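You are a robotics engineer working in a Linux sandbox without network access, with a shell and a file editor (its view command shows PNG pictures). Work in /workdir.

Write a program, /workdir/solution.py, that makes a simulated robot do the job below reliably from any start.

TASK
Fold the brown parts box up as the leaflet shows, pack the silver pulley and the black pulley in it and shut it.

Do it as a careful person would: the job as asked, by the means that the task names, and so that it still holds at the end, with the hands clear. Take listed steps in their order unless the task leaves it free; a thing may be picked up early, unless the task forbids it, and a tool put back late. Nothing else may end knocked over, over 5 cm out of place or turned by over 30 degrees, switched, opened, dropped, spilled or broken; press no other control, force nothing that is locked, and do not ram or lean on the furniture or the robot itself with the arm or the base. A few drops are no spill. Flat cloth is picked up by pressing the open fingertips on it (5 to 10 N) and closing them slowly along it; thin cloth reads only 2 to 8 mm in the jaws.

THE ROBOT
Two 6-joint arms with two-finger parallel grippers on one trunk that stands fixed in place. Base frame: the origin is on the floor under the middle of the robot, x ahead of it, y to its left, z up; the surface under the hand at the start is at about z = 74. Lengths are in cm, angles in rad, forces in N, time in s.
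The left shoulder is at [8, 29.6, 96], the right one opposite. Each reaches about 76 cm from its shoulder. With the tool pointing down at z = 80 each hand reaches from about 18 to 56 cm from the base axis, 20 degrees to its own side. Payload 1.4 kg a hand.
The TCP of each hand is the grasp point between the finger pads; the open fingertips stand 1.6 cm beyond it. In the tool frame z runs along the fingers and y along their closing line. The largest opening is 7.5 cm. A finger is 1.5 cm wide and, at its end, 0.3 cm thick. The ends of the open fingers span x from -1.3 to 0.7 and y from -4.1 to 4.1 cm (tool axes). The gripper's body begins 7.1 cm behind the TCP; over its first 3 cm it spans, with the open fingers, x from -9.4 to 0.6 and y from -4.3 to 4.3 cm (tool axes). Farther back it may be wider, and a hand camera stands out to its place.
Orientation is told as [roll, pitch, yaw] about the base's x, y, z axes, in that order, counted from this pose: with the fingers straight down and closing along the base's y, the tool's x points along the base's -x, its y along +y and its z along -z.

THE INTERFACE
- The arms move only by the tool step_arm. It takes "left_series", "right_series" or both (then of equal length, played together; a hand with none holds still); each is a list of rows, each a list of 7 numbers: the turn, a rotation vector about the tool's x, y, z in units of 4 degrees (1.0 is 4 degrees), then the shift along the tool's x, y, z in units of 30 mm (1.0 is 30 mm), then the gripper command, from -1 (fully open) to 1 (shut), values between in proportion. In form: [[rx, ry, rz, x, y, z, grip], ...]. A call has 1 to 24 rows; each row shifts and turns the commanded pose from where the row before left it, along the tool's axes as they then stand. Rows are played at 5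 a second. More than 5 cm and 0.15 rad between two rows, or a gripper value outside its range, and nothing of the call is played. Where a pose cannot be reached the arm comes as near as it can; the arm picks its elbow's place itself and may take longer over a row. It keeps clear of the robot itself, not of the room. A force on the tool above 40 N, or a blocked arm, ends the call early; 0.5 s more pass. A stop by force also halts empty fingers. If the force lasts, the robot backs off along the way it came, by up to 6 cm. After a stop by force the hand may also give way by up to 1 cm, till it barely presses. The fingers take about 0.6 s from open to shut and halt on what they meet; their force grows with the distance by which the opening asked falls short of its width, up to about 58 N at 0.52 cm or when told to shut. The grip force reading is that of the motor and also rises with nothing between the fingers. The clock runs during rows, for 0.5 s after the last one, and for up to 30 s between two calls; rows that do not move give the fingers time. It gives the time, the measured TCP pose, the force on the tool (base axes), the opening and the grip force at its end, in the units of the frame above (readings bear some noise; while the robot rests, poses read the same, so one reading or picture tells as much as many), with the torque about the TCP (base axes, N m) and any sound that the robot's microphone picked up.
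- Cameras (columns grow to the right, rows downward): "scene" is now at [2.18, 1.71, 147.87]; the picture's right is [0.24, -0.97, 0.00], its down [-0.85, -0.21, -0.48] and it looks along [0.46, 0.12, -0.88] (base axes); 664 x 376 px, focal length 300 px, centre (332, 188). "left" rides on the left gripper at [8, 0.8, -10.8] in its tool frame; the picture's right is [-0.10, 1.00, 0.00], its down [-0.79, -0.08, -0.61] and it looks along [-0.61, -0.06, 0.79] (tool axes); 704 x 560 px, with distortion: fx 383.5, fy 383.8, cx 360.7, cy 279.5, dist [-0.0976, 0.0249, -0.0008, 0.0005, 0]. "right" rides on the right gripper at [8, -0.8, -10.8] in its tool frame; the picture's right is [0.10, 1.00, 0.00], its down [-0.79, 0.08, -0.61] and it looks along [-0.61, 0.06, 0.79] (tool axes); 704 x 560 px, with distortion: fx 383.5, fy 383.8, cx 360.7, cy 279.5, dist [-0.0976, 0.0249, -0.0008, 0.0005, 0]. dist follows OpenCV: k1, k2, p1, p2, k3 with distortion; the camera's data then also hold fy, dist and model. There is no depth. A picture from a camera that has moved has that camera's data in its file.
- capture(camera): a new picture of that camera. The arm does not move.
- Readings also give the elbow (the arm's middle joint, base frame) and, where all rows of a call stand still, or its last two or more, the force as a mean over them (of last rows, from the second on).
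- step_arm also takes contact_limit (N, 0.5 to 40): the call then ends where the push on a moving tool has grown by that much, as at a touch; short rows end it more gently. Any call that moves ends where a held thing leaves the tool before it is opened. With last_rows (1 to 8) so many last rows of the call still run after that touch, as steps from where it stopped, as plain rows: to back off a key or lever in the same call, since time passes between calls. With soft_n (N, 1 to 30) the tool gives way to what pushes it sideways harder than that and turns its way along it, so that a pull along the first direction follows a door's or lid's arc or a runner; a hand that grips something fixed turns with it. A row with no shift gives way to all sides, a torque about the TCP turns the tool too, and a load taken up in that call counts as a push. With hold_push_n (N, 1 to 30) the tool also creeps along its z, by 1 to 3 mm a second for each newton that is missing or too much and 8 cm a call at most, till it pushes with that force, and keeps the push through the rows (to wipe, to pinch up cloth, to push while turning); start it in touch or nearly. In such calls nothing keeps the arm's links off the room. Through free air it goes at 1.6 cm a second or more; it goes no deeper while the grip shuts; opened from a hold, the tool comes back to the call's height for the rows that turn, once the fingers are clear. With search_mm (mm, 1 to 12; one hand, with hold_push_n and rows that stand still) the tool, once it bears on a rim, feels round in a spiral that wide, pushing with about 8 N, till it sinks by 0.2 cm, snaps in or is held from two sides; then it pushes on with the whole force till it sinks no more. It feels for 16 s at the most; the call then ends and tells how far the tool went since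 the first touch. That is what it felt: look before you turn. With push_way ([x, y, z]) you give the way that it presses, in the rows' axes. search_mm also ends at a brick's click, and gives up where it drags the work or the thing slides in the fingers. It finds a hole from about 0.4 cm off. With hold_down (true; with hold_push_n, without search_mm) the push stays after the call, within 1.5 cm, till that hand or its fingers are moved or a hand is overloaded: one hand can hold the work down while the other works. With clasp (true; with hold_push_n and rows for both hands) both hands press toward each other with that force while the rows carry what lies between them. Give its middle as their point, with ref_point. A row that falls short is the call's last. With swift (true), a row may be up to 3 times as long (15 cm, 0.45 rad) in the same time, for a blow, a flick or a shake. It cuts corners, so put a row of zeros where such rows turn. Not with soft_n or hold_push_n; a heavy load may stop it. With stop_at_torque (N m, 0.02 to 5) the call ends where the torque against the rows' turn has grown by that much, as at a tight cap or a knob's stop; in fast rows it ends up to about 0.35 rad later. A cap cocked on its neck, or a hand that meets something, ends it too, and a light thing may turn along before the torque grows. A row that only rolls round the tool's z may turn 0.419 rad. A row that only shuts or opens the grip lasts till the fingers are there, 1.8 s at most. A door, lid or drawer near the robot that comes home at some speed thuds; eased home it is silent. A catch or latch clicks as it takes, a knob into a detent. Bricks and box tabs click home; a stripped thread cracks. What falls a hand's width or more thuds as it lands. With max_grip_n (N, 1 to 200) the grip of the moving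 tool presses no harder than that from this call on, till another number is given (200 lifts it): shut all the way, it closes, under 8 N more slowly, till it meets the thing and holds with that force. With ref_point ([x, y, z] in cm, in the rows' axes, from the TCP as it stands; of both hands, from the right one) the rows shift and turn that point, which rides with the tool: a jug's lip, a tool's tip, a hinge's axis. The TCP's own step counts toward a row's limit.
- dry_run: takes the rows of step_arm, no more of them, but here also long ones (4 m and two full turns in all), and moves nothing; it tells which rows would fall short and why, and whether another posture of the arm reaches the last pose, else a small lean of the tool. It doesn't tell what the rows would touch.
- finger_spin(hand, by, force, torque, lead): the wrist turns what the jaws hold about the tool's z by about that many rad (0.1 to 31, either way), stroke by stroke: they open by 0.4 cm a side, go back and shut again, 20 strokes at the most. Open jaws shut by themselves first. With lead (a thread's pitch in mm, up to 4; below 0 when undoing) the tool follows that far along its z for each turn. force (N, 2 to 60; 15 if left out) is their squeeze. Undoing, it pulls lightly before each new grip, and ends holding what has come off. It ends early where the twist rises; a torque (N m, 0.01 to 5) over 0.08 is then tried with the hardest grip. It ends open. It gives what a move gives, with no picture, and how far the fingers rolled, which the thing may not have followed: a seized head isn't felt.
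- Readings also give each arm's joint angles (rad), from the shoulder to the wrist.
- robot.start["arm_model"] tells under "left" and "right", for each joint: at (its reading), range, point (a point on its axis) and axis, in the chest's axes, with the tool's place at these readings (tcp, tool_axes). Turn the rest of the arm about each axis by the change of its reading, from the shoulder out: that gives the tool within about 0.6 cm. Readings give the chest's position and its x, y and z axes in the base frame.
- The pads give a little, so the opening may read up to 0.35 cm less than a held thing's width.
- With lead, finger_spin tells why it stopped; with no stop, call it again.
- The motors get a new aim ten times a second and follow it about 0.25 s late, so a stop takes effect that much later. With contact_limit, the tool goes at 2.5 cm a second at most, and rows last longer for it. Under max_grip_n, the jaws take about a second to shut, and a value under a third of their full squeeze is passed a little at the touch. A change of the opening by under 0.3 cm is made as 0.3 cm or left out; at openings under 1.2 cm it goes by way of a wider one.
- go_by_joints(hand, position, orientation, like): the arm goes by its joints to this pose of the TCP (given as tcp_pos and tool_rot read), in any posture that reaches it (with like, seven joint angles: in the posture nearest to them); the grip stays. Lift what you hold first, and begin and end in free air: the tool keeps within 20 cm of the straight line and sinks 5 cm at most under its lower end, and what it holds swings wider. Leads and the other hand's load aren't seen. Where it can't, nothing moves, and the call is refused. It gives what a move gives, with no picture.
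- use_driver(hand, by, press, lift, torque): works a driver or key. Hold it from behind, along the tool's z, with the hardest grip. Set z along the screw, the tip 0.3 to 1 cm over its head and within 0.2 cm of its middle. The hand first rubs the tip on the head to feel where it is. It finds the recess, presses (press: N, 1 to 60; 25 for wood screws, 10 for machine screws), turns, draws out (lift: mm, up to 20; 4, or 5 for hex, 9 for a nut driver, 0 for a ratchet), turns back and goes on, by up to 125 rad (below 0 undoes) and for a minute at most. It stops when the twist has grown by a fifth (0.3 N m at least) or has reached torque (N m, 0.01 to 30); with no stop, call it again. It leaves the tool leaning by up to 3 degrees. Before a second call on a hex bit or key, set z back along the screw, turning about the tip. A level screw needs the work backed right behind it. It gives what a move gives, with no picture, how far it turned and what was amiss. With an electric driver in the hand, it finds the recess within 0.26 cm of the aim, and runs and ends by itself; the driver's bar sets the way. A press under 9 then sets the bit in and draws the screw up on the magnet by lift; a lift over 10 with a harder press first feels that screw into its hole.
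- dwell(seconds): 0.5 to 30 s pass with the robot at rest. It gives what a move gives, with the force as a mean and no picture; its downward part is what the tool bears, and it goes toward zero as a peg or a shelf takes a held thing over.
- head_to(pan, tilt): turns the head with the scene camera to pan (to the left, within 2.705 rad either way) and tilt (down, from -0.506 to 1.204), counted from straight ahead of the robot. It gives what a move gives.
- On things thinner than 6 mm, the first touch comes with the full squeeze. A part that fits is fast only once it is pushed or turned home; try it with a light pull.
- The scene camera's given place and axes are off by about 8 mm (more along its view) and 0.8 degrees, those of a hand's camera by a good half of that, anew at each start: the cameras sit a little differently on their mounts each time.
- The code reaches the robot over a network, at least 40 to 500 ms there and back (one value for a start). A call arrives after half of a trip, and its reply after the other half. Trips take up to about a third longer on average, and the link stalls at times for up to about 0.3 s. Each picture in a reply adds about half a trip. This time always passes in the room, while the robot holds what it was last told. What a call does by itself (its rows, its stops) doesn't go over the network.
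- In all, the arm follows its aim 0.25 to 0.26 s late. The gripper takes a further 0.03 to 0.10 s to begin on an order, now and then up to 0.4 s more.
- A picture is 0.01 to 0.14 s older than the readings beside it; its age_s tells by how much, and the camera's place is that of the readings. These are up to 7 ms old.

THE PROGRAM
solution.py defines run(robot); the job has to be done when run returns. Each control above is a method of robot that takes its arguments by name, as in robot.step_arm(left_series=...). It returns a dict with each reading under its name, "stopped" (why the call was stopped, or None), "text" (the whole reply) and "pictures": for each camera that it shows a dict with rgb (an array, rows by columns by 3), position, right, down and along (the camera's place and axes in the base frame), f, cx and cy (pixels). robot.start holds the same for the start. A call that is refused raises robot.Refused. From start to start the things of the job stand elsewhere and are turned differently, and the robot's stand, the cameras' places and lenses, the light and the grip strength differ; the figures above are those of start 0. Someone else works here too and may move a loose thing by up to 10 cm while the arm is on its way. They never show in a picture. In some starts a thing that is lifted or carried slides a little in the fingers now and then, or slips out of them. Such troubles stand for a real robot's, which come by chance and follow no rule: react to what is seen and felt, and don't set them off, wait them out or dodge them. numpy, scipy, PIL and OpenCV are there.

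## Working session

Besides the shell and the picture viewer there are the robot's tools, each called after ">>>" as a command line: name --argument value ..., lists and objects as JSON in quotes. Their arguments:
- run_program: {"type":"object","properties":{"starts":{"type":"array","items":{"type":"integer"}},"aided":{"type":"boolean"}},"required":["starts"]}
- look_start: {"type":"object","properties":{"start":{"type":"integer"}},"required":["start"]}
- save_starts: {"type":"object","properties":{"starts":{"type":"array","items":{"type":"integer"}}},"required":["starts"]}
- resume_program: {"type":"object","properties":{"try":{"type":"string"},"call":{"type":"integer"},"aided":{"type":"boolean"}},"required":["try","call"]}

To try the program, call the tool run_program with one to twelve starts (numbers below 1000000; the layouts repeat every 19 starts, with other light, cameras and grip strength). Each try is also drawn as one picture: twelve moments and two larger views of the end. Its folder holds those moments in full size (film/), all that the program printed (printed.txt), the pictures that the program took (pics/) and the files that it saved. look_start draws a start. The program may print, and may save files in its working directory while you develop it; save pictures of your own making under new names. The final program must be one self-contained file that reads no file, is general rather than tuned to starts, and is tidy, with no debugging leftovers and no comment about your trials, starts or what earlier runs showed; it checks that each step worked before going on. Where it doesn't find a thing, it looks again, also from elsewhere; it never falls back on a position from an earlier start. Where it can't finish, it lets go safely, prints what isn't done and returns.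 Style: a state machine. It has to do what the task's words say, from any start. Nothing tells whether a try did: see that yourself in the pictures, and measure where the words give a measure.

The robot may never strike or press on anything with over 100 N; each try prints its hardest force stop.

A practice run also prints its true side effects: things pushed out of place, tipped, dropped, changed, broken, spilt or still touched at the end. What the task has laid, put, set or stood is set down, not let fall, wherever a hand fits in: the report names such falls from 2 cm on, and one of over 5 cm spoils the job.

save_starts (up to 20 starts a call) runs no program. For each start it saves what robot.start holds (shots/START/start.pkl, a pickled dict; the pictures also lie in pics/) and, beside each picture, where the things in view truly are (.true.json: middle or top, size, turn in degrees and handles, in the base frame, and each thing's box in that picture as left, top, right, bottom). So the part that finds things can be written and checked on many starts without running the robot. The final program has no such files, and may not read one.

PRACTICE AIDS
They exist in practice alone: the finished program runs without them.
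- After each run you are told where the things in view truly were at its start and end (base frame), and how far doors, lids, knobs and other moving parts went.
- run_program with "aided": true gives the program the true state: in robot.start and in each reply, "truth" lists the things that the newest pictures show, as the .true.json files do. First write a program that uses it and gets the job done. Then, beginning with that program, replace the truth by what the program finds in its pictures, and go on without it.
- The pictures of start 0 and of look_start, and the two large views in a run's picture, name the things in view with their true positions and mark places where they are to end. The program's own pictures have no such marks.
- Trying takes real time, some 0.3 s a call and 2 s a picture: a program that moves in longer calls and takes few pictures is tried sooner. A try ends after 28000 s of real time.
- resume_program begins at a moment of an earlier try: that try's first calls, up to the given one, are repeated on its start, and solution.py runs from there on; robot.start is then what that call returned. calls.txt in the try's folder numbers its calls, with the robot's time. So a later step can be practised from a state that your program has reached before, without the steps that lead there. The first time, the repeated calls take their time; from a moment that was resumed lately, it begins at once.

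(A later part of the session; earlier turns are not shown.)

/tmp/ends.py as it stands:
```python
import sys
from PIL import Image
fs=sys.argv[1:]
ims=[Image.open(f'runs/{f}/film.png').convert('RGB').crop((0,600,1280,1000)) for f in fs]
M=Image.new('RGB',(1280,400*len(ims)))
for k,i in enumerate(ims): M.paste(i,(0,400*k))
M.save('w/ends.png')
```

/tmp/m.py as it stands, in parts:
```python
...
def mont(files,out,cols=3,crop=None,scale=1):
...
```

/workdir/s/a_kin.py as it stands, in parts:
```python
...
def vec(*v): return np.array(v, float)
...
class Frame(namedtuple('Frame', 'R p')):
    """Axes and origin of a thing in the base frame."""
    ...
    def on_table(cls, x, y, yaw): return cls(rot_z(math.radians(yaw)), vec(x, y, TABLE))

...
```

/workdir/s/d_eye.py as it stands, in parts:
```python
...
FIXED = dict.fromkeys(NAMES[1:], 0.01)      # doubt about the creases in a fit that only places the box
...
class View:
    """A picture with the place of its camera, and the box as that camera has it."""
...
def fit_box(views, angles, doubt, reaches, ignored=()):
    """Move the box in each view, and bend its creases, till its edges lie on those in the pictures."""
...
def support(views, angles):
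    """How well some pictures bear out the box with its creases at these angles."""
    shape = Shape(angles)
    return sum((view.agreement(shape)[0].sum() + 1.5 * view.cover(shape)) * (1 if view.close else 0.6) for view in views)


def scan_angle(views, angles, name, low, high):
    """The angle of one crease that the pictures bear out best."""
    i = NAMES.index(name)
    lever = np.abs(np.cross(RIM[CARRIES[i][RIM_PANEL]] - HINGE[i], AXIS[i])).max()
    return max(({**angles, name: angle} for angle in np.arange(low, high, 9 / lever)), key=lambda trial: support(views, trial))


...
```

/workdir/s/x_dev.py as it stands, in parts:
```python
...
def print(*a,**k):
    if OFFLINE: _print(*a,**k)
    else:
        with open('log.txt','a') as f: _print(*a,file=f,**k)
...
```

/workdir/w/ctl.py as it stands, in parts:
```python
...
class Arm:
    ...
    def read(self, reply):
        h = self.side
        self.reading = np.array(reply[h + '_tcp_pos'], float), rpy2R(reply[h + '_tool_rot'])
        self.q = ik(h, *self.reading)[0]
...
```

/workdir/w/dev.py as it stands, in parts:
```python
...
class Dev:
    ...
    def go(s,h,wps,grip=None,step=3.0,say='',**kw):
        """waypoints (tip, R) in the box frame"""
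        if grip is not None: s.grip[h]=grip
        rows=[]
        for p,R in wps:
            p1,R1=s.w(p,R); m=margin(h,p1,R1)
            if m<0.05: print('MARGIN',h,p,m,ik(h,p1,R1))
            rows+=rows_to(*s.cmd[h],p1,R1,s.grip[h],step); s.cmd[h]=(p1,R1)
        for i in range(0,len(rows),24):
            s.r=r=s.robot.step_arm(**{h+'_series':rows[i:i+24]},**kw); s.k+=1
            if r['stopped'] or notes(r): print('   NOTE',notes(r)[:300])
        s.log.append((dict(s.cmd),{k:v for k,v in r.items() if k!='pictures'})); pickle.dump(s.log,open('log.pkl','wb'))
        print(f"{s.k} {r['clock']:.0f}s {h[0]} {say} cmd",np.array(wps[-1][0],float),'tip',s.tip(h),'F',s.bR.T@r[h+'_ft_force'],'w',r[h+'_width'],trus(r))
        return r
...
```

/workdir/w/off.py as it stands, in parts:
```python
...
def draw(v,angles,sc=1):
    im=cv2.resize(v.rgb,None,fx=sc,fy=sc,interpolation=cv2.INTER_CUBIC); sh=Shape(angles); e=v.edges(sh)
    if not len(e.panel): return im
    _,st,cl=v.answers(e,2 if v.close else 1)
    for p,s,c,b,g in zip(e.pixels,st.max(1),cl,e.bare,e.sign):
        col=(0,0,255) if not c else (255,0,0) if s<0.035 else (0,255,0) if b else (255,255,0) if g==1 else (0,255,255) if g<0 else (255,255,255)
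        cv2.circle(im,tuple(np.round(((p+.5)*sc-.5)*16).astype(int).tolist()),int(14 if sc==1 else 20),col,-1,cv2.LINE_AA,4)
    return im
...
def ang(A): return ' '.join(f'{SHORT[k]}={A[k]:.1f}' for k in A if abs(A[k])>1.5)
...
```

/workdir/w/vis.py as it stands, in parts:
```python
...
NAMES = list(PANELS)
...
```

View /workdir/runs/214_start116/film.png

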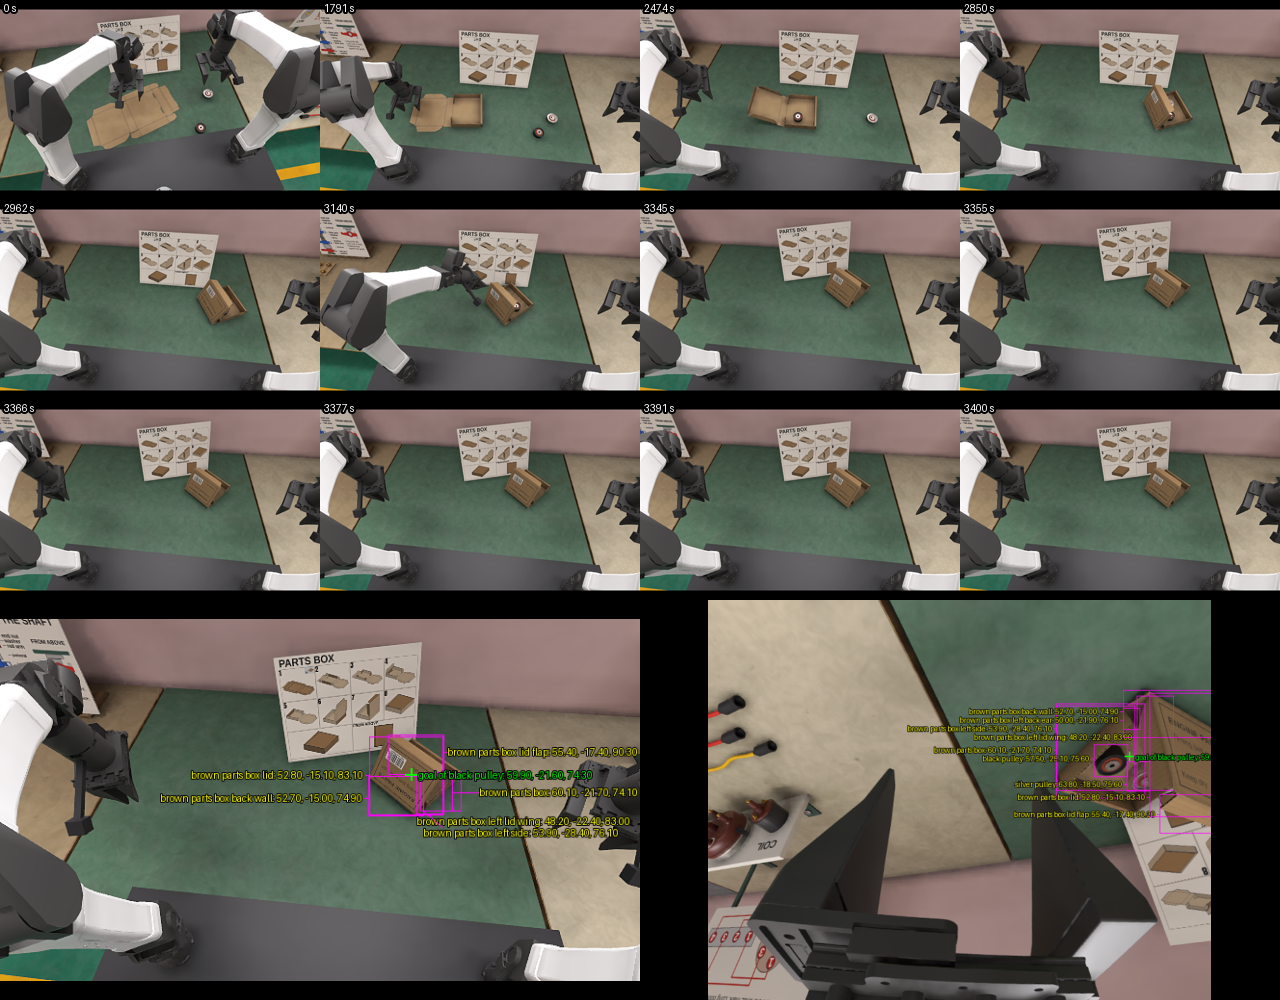

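```bash
cd /workdir; python3 /tmp/ends.py 214_start120 214_start125 214_start131; awk '$1>=1008 && $1<=1150' runs/214_start116/calls.txt | cut -c1-150 | awk '{printf "%s | ", $0} NR%5==0{print ""}' | sed 's/step_arm/S/g; s/ s / /g'; ls runs/214_start116/pics | grep png | awk -F_ '$1>=1000' | sort -n | tr '\n' ' '; cat /tmp/m.py
```

```text
1008 2576.8 S | 1009 2578.5 S | 1010 2580.1 S | 1011 2581.6 S | 1012 2583.2 S | 
1013 2584.7 S | 1014 2586.3 S | 1015 2588.5 S | 1016 2604.2 dwell | 1017 2606.9 S | 
1018 2610.3 S | 1019 2615.3 S | 1020 2615.6 capture | 1021 2617.6 capture | 1022 2619.9 capture | 
1023 2626.1 S | 1024 2626.3 capture | 1025 2628.4 S | 1026 2633.2 S | 1027 2634.8 S | 
1028 2635.9 S | 1029 2637.5 S | 1030 2640.2 S | 1031 2641.8 S | 1032 2645.9 S | 
1033 2647.5 S | 1034 2649.1 S | 1035 2650.6 S | 1036 2652.6 S | 1037 2654.3 S | 
1038 2655.5 S | 1039 2657.2 S | 1040 2659.4 S | 1041 2660.7 S | 1042 2662.1 S | 
1043 2663.4 S | 1044 2664.8 S | 1045 2666.2 S | 1046 2667.5 S | 1047 2668.8 S | 
1048 2670.2 S | 1049 2671.5 S | 1050 2672.7 S | 1051 2673.8 S | 1052 2675.0 S | 
1053 2676.1 S | 1054 2677.2 S | 1055 2678.8 S | 1056 2680.4 S | 1057 2681.9 S | 
1058 2683.5 S | 1059 2685.2 S | 1060 2686.8 S | 1061 2689.9 S | 1062 2691.2 S | 
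1063 2692.6 S | 1064 2693.9 S | 1065 2695.3 S | 1066 2696.7 S | 1067 2698.0 S | 
1068 2699.3 S | 1069 2700.8 S | 1070 2701.9 S | 1071 2703.1 S | 1072 2704.2 S | 
1073 2705.4 S | 1074 2706.6 S | 1075 2707.8 S | 1076 2709.0 S | 1077 2710.5 S | 
1078 2712.1 S | 1079 2713.6 S | 1080 2715.2 S | 1081 2716.8 S | 1082 2718.3 S | 
1083 2720.5 S | 1084 2736.2 dwell | 1085 2739.0 S | 1086 2742.4 S | 1087 2747.3 S | 
1088 2747.6 capture | 1089 2749.7 capture | 1090 2752.1 capture | 1091 2759.1 S | 1092 2759.3 capture | 
1093 2761.3 S | 1094 2765.3 S | 1095 2766.8 S | 1096 2768.0 S | 1097 2769.5 S | 
1098 2772.5 S | 1099 2774.1 S | 1100 2777.6 S | 1101 2779.2 S | 1102 2780.8 S | 
1103 2782.3 S | 1104 2784.3 S | 1105 2786.0 S | 1106 2787.2 S | 1107 2789.0 S | 
1108 2791.2 S | 1109 2792.5 S | 1110 2794.0 S | 1111 2795.3 S | 1112 2796.7 S | 
1113 2798.0 S | 1114 2799.4 S | 1115 2800.7 S | 1116 2801.9 S | 1117 2803.1 S | 
1118 2804.2 S | 1119 2805.4 S | 1120 2806.6 S | 1121 2807.8 S | 1122 2808.9 S | 
1123 2810.5 S | 1124 2812.1 S | 1125 2813.7 S | 1126 2815.3 S | 1127 2816.8 S | 
1128 2818.5 S | 1129 2820.6 S | 1130 2836.4 dwell | 1131 2839.1 S | 1132 2842.9 S | 
1133 2847.5 S | 1134 2847.8 capture | 1135 2849.8 capture | 1136 2852.1 capture | 1137 2854.7 capture | 
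1138 2856.7 capture | 1139 2859.0 capture | 1140 2867.1 S | 1141 2868.1 S | 1142 2868.3 capture | 
1143 2870.3 S | 1144 2874.0 S | 1145 2875.6 S | 1146 2876.7 S | 1147 2878.2 S | 
1148 2881.1 S | 1149 2882.6 S | 1150 2886.0 S | 1009_scene.png 1015_scene.png 1017_scene.png 1063_scene.png 1064_scene.png 1065_scene.png 1067_scene.png 1131_scene.png 1132_scene.png 1133_scene.png 1135_scene.png 1177_scene.png 1178_scene.png 1179_scene.png 1180_scene.png 1181_scene.png 1182_scene.png 1185_scene.png 1228_scene.png 1229_scene.png 1230_scene.png 1239_scene.png 1247_scene.png 1257_scene.png 1259_scene.png 1301_scene.png 1302_scene.png 1303_scene.png 1305_scene.png 1347_scene.png 1348_scene.png 1349_scene.png 1350_scene.png 1351_scene.png 1352_scene.png 1355_scene.png 1398_scene.png 1399_scene.png 1400_scene.png 1401_scene.png 1402_scene.png 1403_scene.png 1404_scene.png 1405_scene.png 1406_scene.png 1407_scene.png 1408_scene.png 1409_scene.png 1410_scene.png 1411_scene.png 1412_scene.png 1413_scene.png 1414_scene.png 1415_scene.png 1416_scene.png 1417_scene.png 1418_scene.png import sys
from PIL import Image, ImageDraw
def mont(files,out,cols=3,crop=None,scale=1):
    ims=[Image.open(f).convert('RGB') for f in files]
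    if crop: ims=[i.crop(crop) for i in ims]
    ims=[i.resize((int(i.width*scale),int(i.height*scale)),Image.LANCZOS) for i in ims]
    w=max(i.width for i in ims);h=max(i.height for i in ims)
    M=Image.new('RGB',(w*cols,h*((len(ims)+cols-1)//cols)))
    for k,(i,f) in enumerate(zip(ims,files)):
        ImageDraw.Draw(i).text((3,3),f.split('/')[-1],fill=(255,255,0)); M.paste(i,(k%cols*w,k//cols*h))
    M.save(out)
```

View /workdir/w/ends.png

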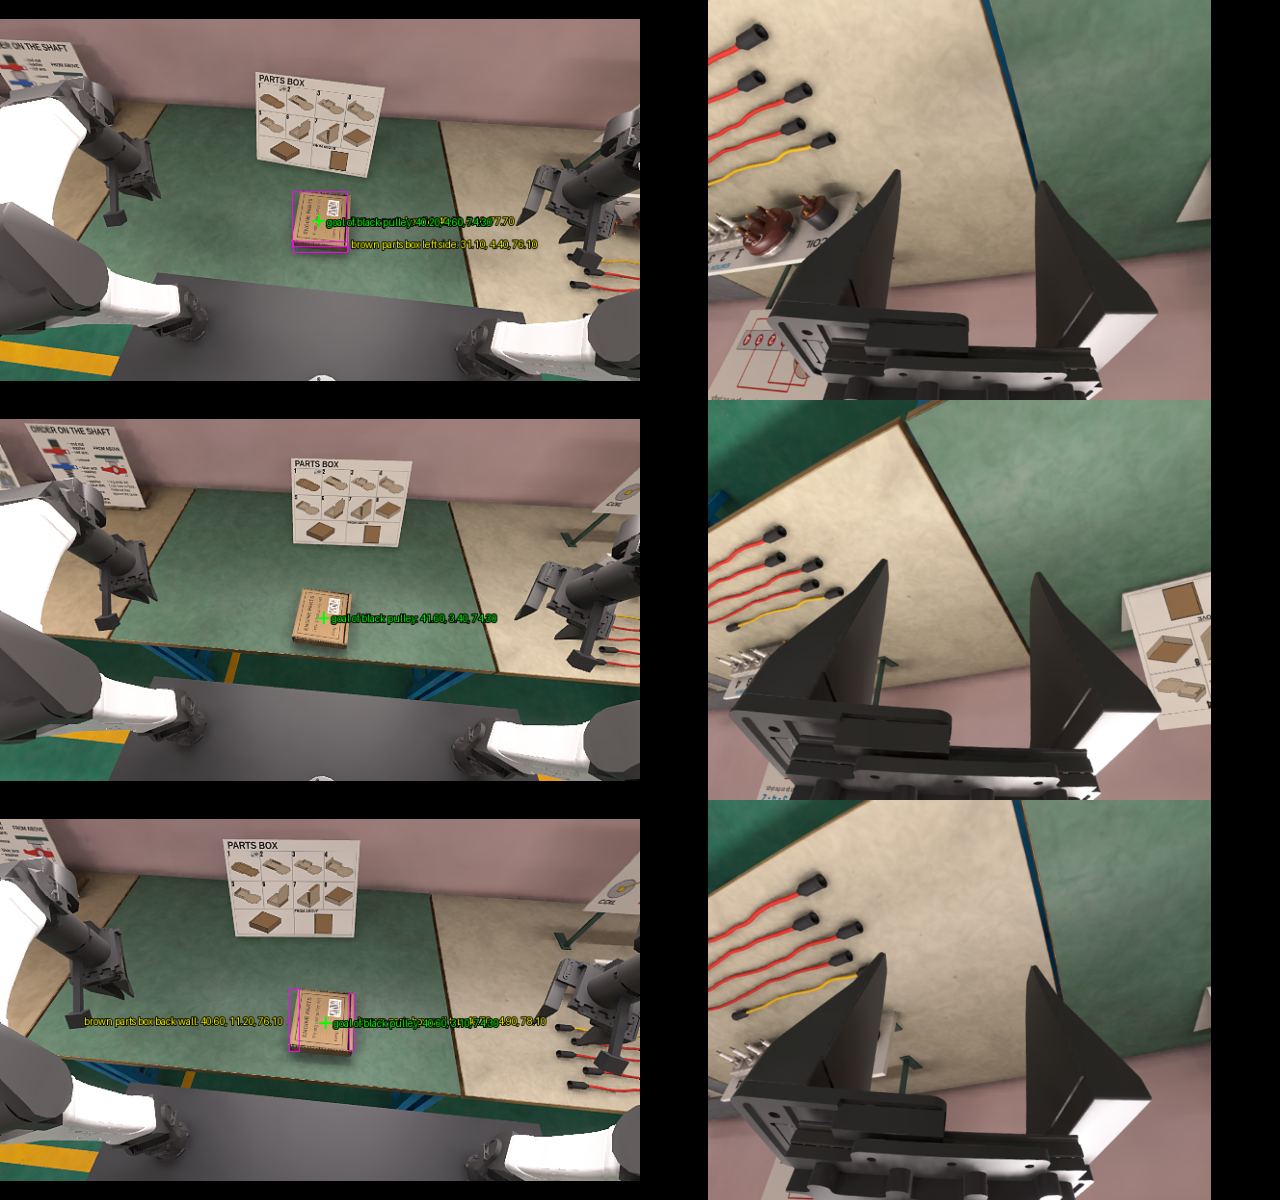

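```bash
cd /workdir; python3 - <<'E'
exec(open('/tmp/m.py').read())
R='runs/214_start116/pics/'
mont([R+f'{k}_scene.png' for k in (1015,1017,1063,1067,1131,1135,1177,1185,1228)],'w/l116.png',3,(215,80,555,290),1.4)
E
head -c 600 runs/214_start116/pics/1063_scene.json; head -30 runs/214_start116/printed.txt
```

```text
{"position": [2.75, 0.73, 148.25], "right": [0.0984, -0.9952, 0.0], "down": [-0.8479, -0.0838, -0.5235], "along": [0.5209, 0.0515, -0.8521], "f": 310.6, "cx": 332.0, "cy": 188.0, "age_s": 0.028}0 s: survey
10 s: learn the hands
136 s: clear the pulleys away
168 s: centre the blank
  box slid to 40.0, 7.4, turned by 5 degrees
  box slid to 40.2, 7.7, turned by 3 degrees
340 s: raise the sides
  right side at -0 degrees
  box slid to 40.6, 8.5, turned by -2 degrees
  right side at 20 degrees
  right side at 41 degrees
  right side at 78 degrees
  right side at 89 degrees
  left side at 18 degrees
  left side at 44 degrees
  left side at 70 degrees
  left side at 91 degrees
917 s: fold the ears
  right front ear at 98 degrees, right side at 74 degrees
  right back ear at 93 degrees, right side at 87 degrees
  left back ear at 87 degrees, left side at 84 degrees
  box slid to 42.2, 7.6, turned by 9 degrees
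  box slid to 43.2, 7.8, turned by 13 degrees
  left front ear at 88 degrees, left side at 92 degrees
1236 s: bend the hem
  box slid to 41.2, 8.3, turned by 5 degrees
  box slid to 40.8, 8.1, turned by 4 degrees
  wall top at 10 degrees
  wall top at 23 degrees
  wall top at 35 degrees
```

View /workdir/w/l116.png

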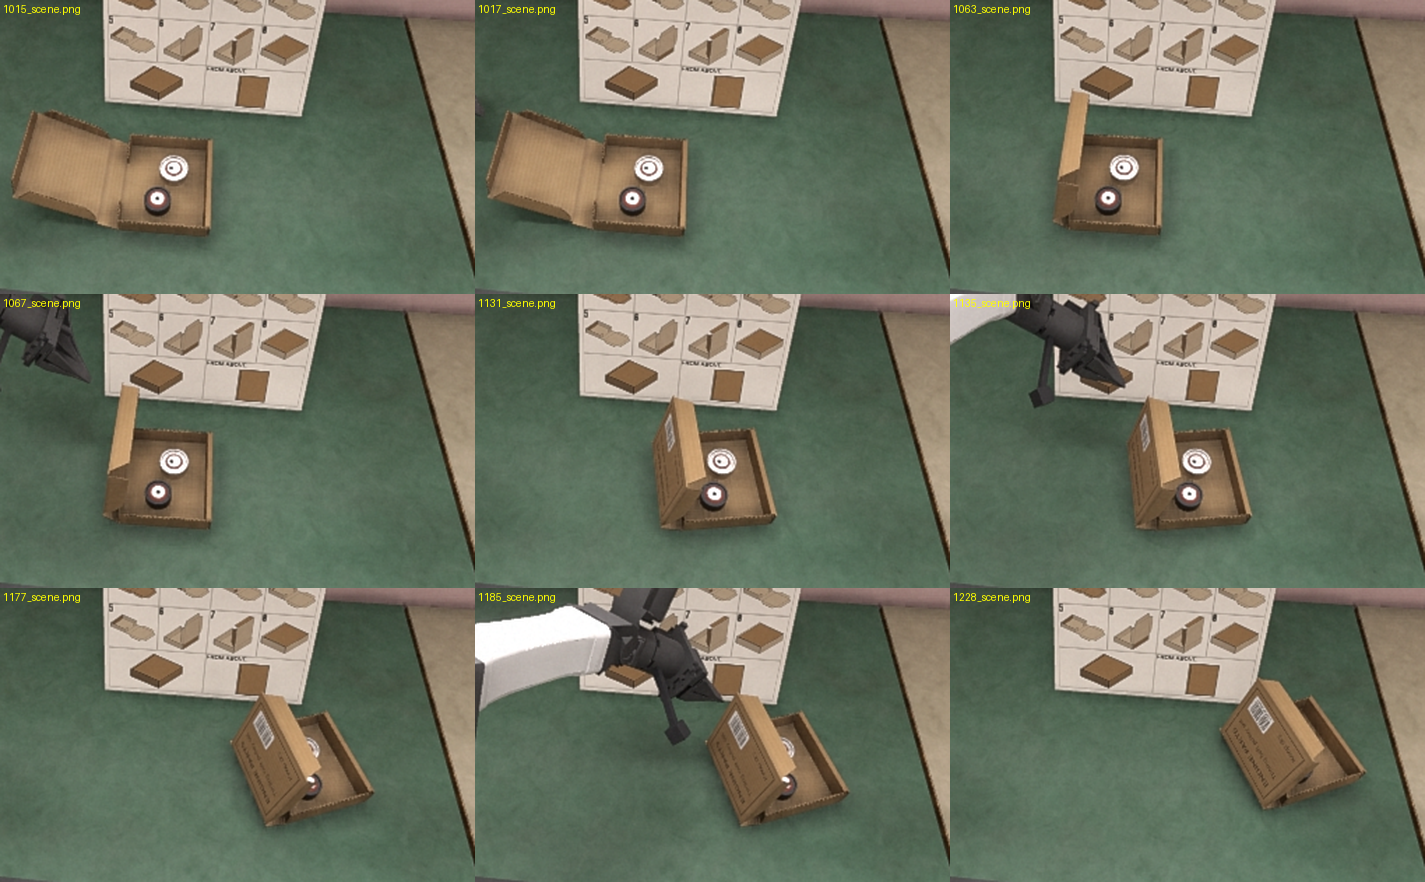

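```bash
cd /workdir; for f in $(grep -l "pressed lid" runs/*/log.txt runs/*/printed.txt 2>/dev/null); do echo "$f: $(grep -E 'pressed lid|back wall at .*lid at|MARK.*(pressed)' $f | sed -E 's/.*stands (\S+) cm.*/[\1]/; s/ *back wall at (\S+) degrees, lid at (\S+) degrees/(\1,\2)/; s/MARK.*(BW=\S+ LID=\S+).*(FL=\S+).*/{\1 \2}/; s/MARK.*//' | tr '\n' ' ')"; done | cut -c1-250 | tail -50
```

```text
runs/212_start79/log.txt: (29,-0) [-0.8]  (87,94) 
runs/212_start81/log.txt: (30,-0) [-0.6]  (87,91) 
runs/212_start90/log.txt: (34,2) [-0.9]  (87,91) 
runs/213_start111/log.txt: (31,0) [-0.9]  (87,93) 
runs/213_start57/log.txt: (27,-1) [-0.9]  (88,91) 
runs/213_start58/log.txt: (28,-0) [-0.8]  (87,96) 
runs/213_start66/log.txt: (31,-1) [-0.7]  (87,91) 
runs/210_start19/printed.txt: (27,-1) [-0.7] (89,91) 
runs/210_start39/printed.txt: [-0.8] (89,94) 
runs/210_start52/printed.txt: (31,0) [1.2] [1.4] [1.8] (10,90) [0.8] [1.3] [2.1] (16,87) [-0.2] (18,88) [-3.3] (1,86) [-1.6] (14,86) [-2.6] (6,76) [-1.6] (94,88) 
runs/214_start116/printed.txt: (30,0) [0.4] (49,51) [1.7] [0.2] (46,53) [0.4] (32,71) (31,72) [-0.4] (45,53) [-0.4] (33,70) [-0.1] (33,66) (34,66) [-0.4] (39,58) (43,61) (34,71) (43,61) (34,71) (40,58) (34,72) 
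runs/214_start120/printed.txt: (30,0) [-0.8] (87,93) 
runs/214_start125/printed.txt: (31,0) [-0.7] (87,93) 
runs/214_start131/printed.txt: (30,0) [-0.8] (87,94) 
```

```bash
cd /workdir; for r in 213_start111 213_start66 212_start81; do echo == $r; grep -E " (pull|down) |pressed" runs/$r/log.txt | cut -c1-120 | sed 's/ BNone//' | tail -13; done; cat w/off.py | head -30
```

```text
== 213_start111
1483 pull [ 0.01 -0.2  -0.21] [-0.15  0.21 -0.1 ] 
1484 pull [ 0.02 -0.22 -0.17] [-0.18  0.25 -0.18] 
1485 pull [ 0.02 -0.21 -0.17] [-0.18  0.26 -0.16] 
1486 pull [ 0.02 -0.21 -0.17] [-0.17  0.27 -0.16] 
1489 down 158.0 -0.47 [-0.15  0.38  0.  ] [-0.17 -0.07 -0.36] 
1490 down 160.33 -0.61 [-0.14  0.57 -0.04] [-0.17 -0.07 -0.5 ] 
1491 down 162.67 -0.81 [-0.15  0.68 -0.04] [-0.17 -0.07 -0.65] 
1492 down 165.0 -0.92 [-0.13  0.69 -0.05] [-0.17 -0.07 -0.81] 
1493 down 167.33 -0.92 [-0.15  0.67 -0.04] [-0.17 -0.07 -0.94] 
1494 down 169.67 -0.89 [-0.15  0.67  0.  ] [-0.17 -0.07 -1.07] 
1495 down 172.0 -0.88 [-0.13  0.67  0.1 ] [-0.17 -0.07 -1.24] 
  the pressed lid stands -0.9 cm over its place
MARK 1505 pressed t=3689 
== 213_start66
1150 pull [-0.13 -0.18 -0.36] [-0.2   0.01 -0.33] 
1151 pull [-0.15 -0.15 -0.35] [-0.18  0.14 -0.32] 
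1152 pull [-0.15 -0.15 -0.35] [-0.19  0.14 -0.34] 
1153 pull [-0.15 -0.15 -0.35] [-0.19  0.15 -0.34] 
1156 down 158.0 -0.35 [-0.18  0.24 -0.18] [-0.18 -0.38 -0.52] 
1157 down 160.33 -0.46 [-0.2   0.27 -0.17] [-0.18 -0.38 -0.51] 
1158 down 162.67 -0.49 [-0.19  0.27 -0.16] [-0.18 -0.38 -0.5 ] 
1159 down 165.0 -0.49 [-0.18  0.26 -0.12] [-0.18 -0.38 -0.5 ] 
1160 down 167.33 -0.47 [-0.2   0.24 -0.17] [-0.18 -0.38 -0.45] 
1161 down 169.67 -0.45 [-0.21  0.26 -0.11] [-0.18 -0.38 -0.43] 
1162 down 172.0 -0.46 [-0.22  0.29  0.06] [-0.18 -0.38 -0.53] 
  the pressed lid stands -0.7 cm over its place
MARK 1172 pressed t=2936 
== 212_start81
1185 pull [-0.22 -0.13 -0.27] [-0.03  0.17 -0.25] 
1186 pull [-0.23 -0.15 -0.28] [-0.06  0.23 -0.23] 
1187 pull [-0.23 -0.14 -0.27] [-0.06  0.23 -0.25] 
1188 pull [-0.23 -0.14 -0.27] [-0.05  0.23 -0.25] 
1191 down 158.0 -0.43 [-0.03  0.28 -0.1 ] [-0.03 -0.27 -0.62] 
1192 down 160.33 -0.51 [-0.02  0.35 -0.02] [-0.03 -0.27 -0.73] 
1193 down 162.67 -0.58 [-0.03  0.33 -0.08] [-0.03 -0.27 -0.81] 
1194 down 165.0 -0.55 [-0.02  0.35 -0.14] [-0.03 -0.27 -0.81] 
1195 down 167.33 -0.57 [-0.02  0.34 -0.13] [-0.03 -0.27 -0.81] 
1196 down 169.67 -0.55 [-0.03  0.37 -0.11] [-0.03 -0.27 -0.8 ] 
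1197 down 172.0 -0.58 [-0.02  0.41  0.04] [-0.03 -0.27 -0.89] 
  the pressed lid stands -0.6 cm over its place
MARK 1207 pressed t=2797 
OFFLINE=1
import sys,glob,pickle,time
src=''.join(open(f).read() for f in sorted(glob.glob('/workdir/s/[a-x]_*.py')))
exec(src)
def loadv(f):
    d=unplain(pickle.load(open(f,'rb'))); p=d['pic']
    cam=d['eye'] or Frame(np.array([p['right'],p['down'],p['along']]).T,p['position'])
    return View(p,cam,d['box']),d
def draw(v,angles,sc=1):
    im=cv2.resize(v.rgb,None,fx=sc,fy=sc,interpolation=cv2.INTER_CUBIC); sh=Shape(angles); e=v.edges(sh)
    if not len(e.panel): return im
    _,st,cl=v.answers(e,2 if v.close else 1)
    for p,s,c,b,g in zip(e.pixels,st.max(1),cl,e.bare,e.sign):
        col=(0,0,255) if not c else (255,0,0) if s<0.035 else (0,255,0) if b else (255,255,0) if g==1 else (0,255,255) if g<0 else (255,255,255)
        cv2.circle(im,tuple(np.round(((p+.5)*sc-.5)*16).astype(int).tolist()),int(14 if sc==1 else 20),col,-1,cv2.LINE_AA,4)
    return im
def mont(ims,cols,out='/workdir/w/a.png'):
    H=max(i.shape[0] for i in ims);W=max(i.shape[1] for i in ims); o=np.zeros((H*((len(ims)+cols-1)//cols),W*cols,3),'u1')
    for k,i in enumerate(ims): o[k//cols*H:k//cols*H+i.shape[0],k%cols*W:k%cols*W+i.shape[1]]=i
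    cv2.imwrite(out,o[...,::-1])
def ang(A): return ' '.join(f'{SHORT[k]}={A[k]:.1f}' for k in A if abs(A[k])>1.5)
def loads(f):
    d=unplain(pickle.load(open(f,'rb'))); box=d['before'][0].flat()
    return [View(r['pic'],r['eye'],box) for r in d['raw']],d
class Fake:
    class Refused(Exception): pass
    def __init__(s): s.start=pickle.load(open('/workdir/shots/6/start.pkl','rb'))
def job(run,k):
    j=DevJob(Fake(),run,k); return j
class Stop(Exception): pass
```

```bash
cd /workdir; cat > /tmp/f116.py <<'E'
exec(open('/workdir/w/off.py').read())
import json
from PIL import Image
R='/workdir/runs/214_start116/pics/'
def load(k,box):
    p=json.load(open(R+f'{k}_scene.json')); p['rgb']=np.array(Image.open(R+f'{k}_scene.png').convert('RGB'))
    ax=Rotation.from_matrix(np.array([p['right'],p['down'],p['along']]).T).as_matrix()
    return View(p,Frame(ax,vec(*p['position'])),box)
A=dict.fromkeys(NAMES[1:],90.); A.update({'back wall':30,'lid':0,'flap':60,'left wing':98,'right wing':98})
v=load(1017,Frame.on_table(40.1,4,2)); fit_box([v],A,FIXED,(24,12,6,3)); A0=fit_box([v],A,{n:4 for n in A},(6,3,2)); print(v.box.p,v.box.yaw,ang(A0)); ims=[draw(v,A0,5)[600:1300,1050:1950]]
box=v.box
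for k in (1063,):
  for back,lid in ((49,51),(40,62),(60,40)):
    v=load(k,box); B={**A0,'back wall':back,'lid':lid}
    for n,lo,hi in (('lid',20,96),('flap',0,110),('left wing',40,130),('right wing',40,130)): B=scan_angle([v],B,n,lo,hi)
    B=fit_box([v],B,{n:4 for n in A},(6,3,2)); print(k,v.box.p,v.box.yaw,ang(B),support([v],B))
    if back==49: ims.append(draw(v,B,5)[600:1300,1050:1950])
ims+= [cv2.resize(load(k,box).rgb,None,fx=5,fy=5,interpolation=cv2.INTER_CUBIC)[600:1300,1050:1950] for k in (1017,1063)]
mont([cv2.resize(i,None,fx=.75,fy=.75,interpolation=cv2.INTER_AREA) for i in ims],2)
E
timeout 120 python3 /tmp/f116.py
```

```text
[40.13  3.77 73.96] 0.9509521218790874 LS=91.2 RS=88.7 LFE=90.0 RFE=90.0 LBE=89.2 RBE=90.1 FW=91.9 WT=90.2 IW=90.6 BW=30.0 LW=100.3 RW=96.6 FL=57.4
1063 [40.23  3.81 73.96] 1.2788008671129487 LS=92.0 RS=87.3 LFE=90.0 RFE=88.9 LBE=89.2 RBE=90.1 FW=90.3 WT=90.3 IW=91.3 BW=48.9 LID=50.7 LW=91.7 RW=103.6 FL=63.8 398.9439108422601
1063 [40.3   3.73 73.96] 1.3468545188891172 LS=90.9 RS=88.2 LFE=89.9 RFE=89.3 LBE=89.2 RBE=89.0 FW=91.5 WT=90.3 IW=91.3 BW=41.4 LID=58.8 LW=97.5 RW=88.6 FL=63.4 405.511441229103
1063 [40.09  3.73 73.96] 1.3838948535427766 LS=93.6 RS=85.3 LFE=90.0 RFE=87.8 LBE=89.2 RBE=90.1 FW=91.4 WT=90.2 IW=91.3 BW=59.0 LID=38.5 LW=103.2 RW=114.5 FL=64.8 399.10041672309177
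```

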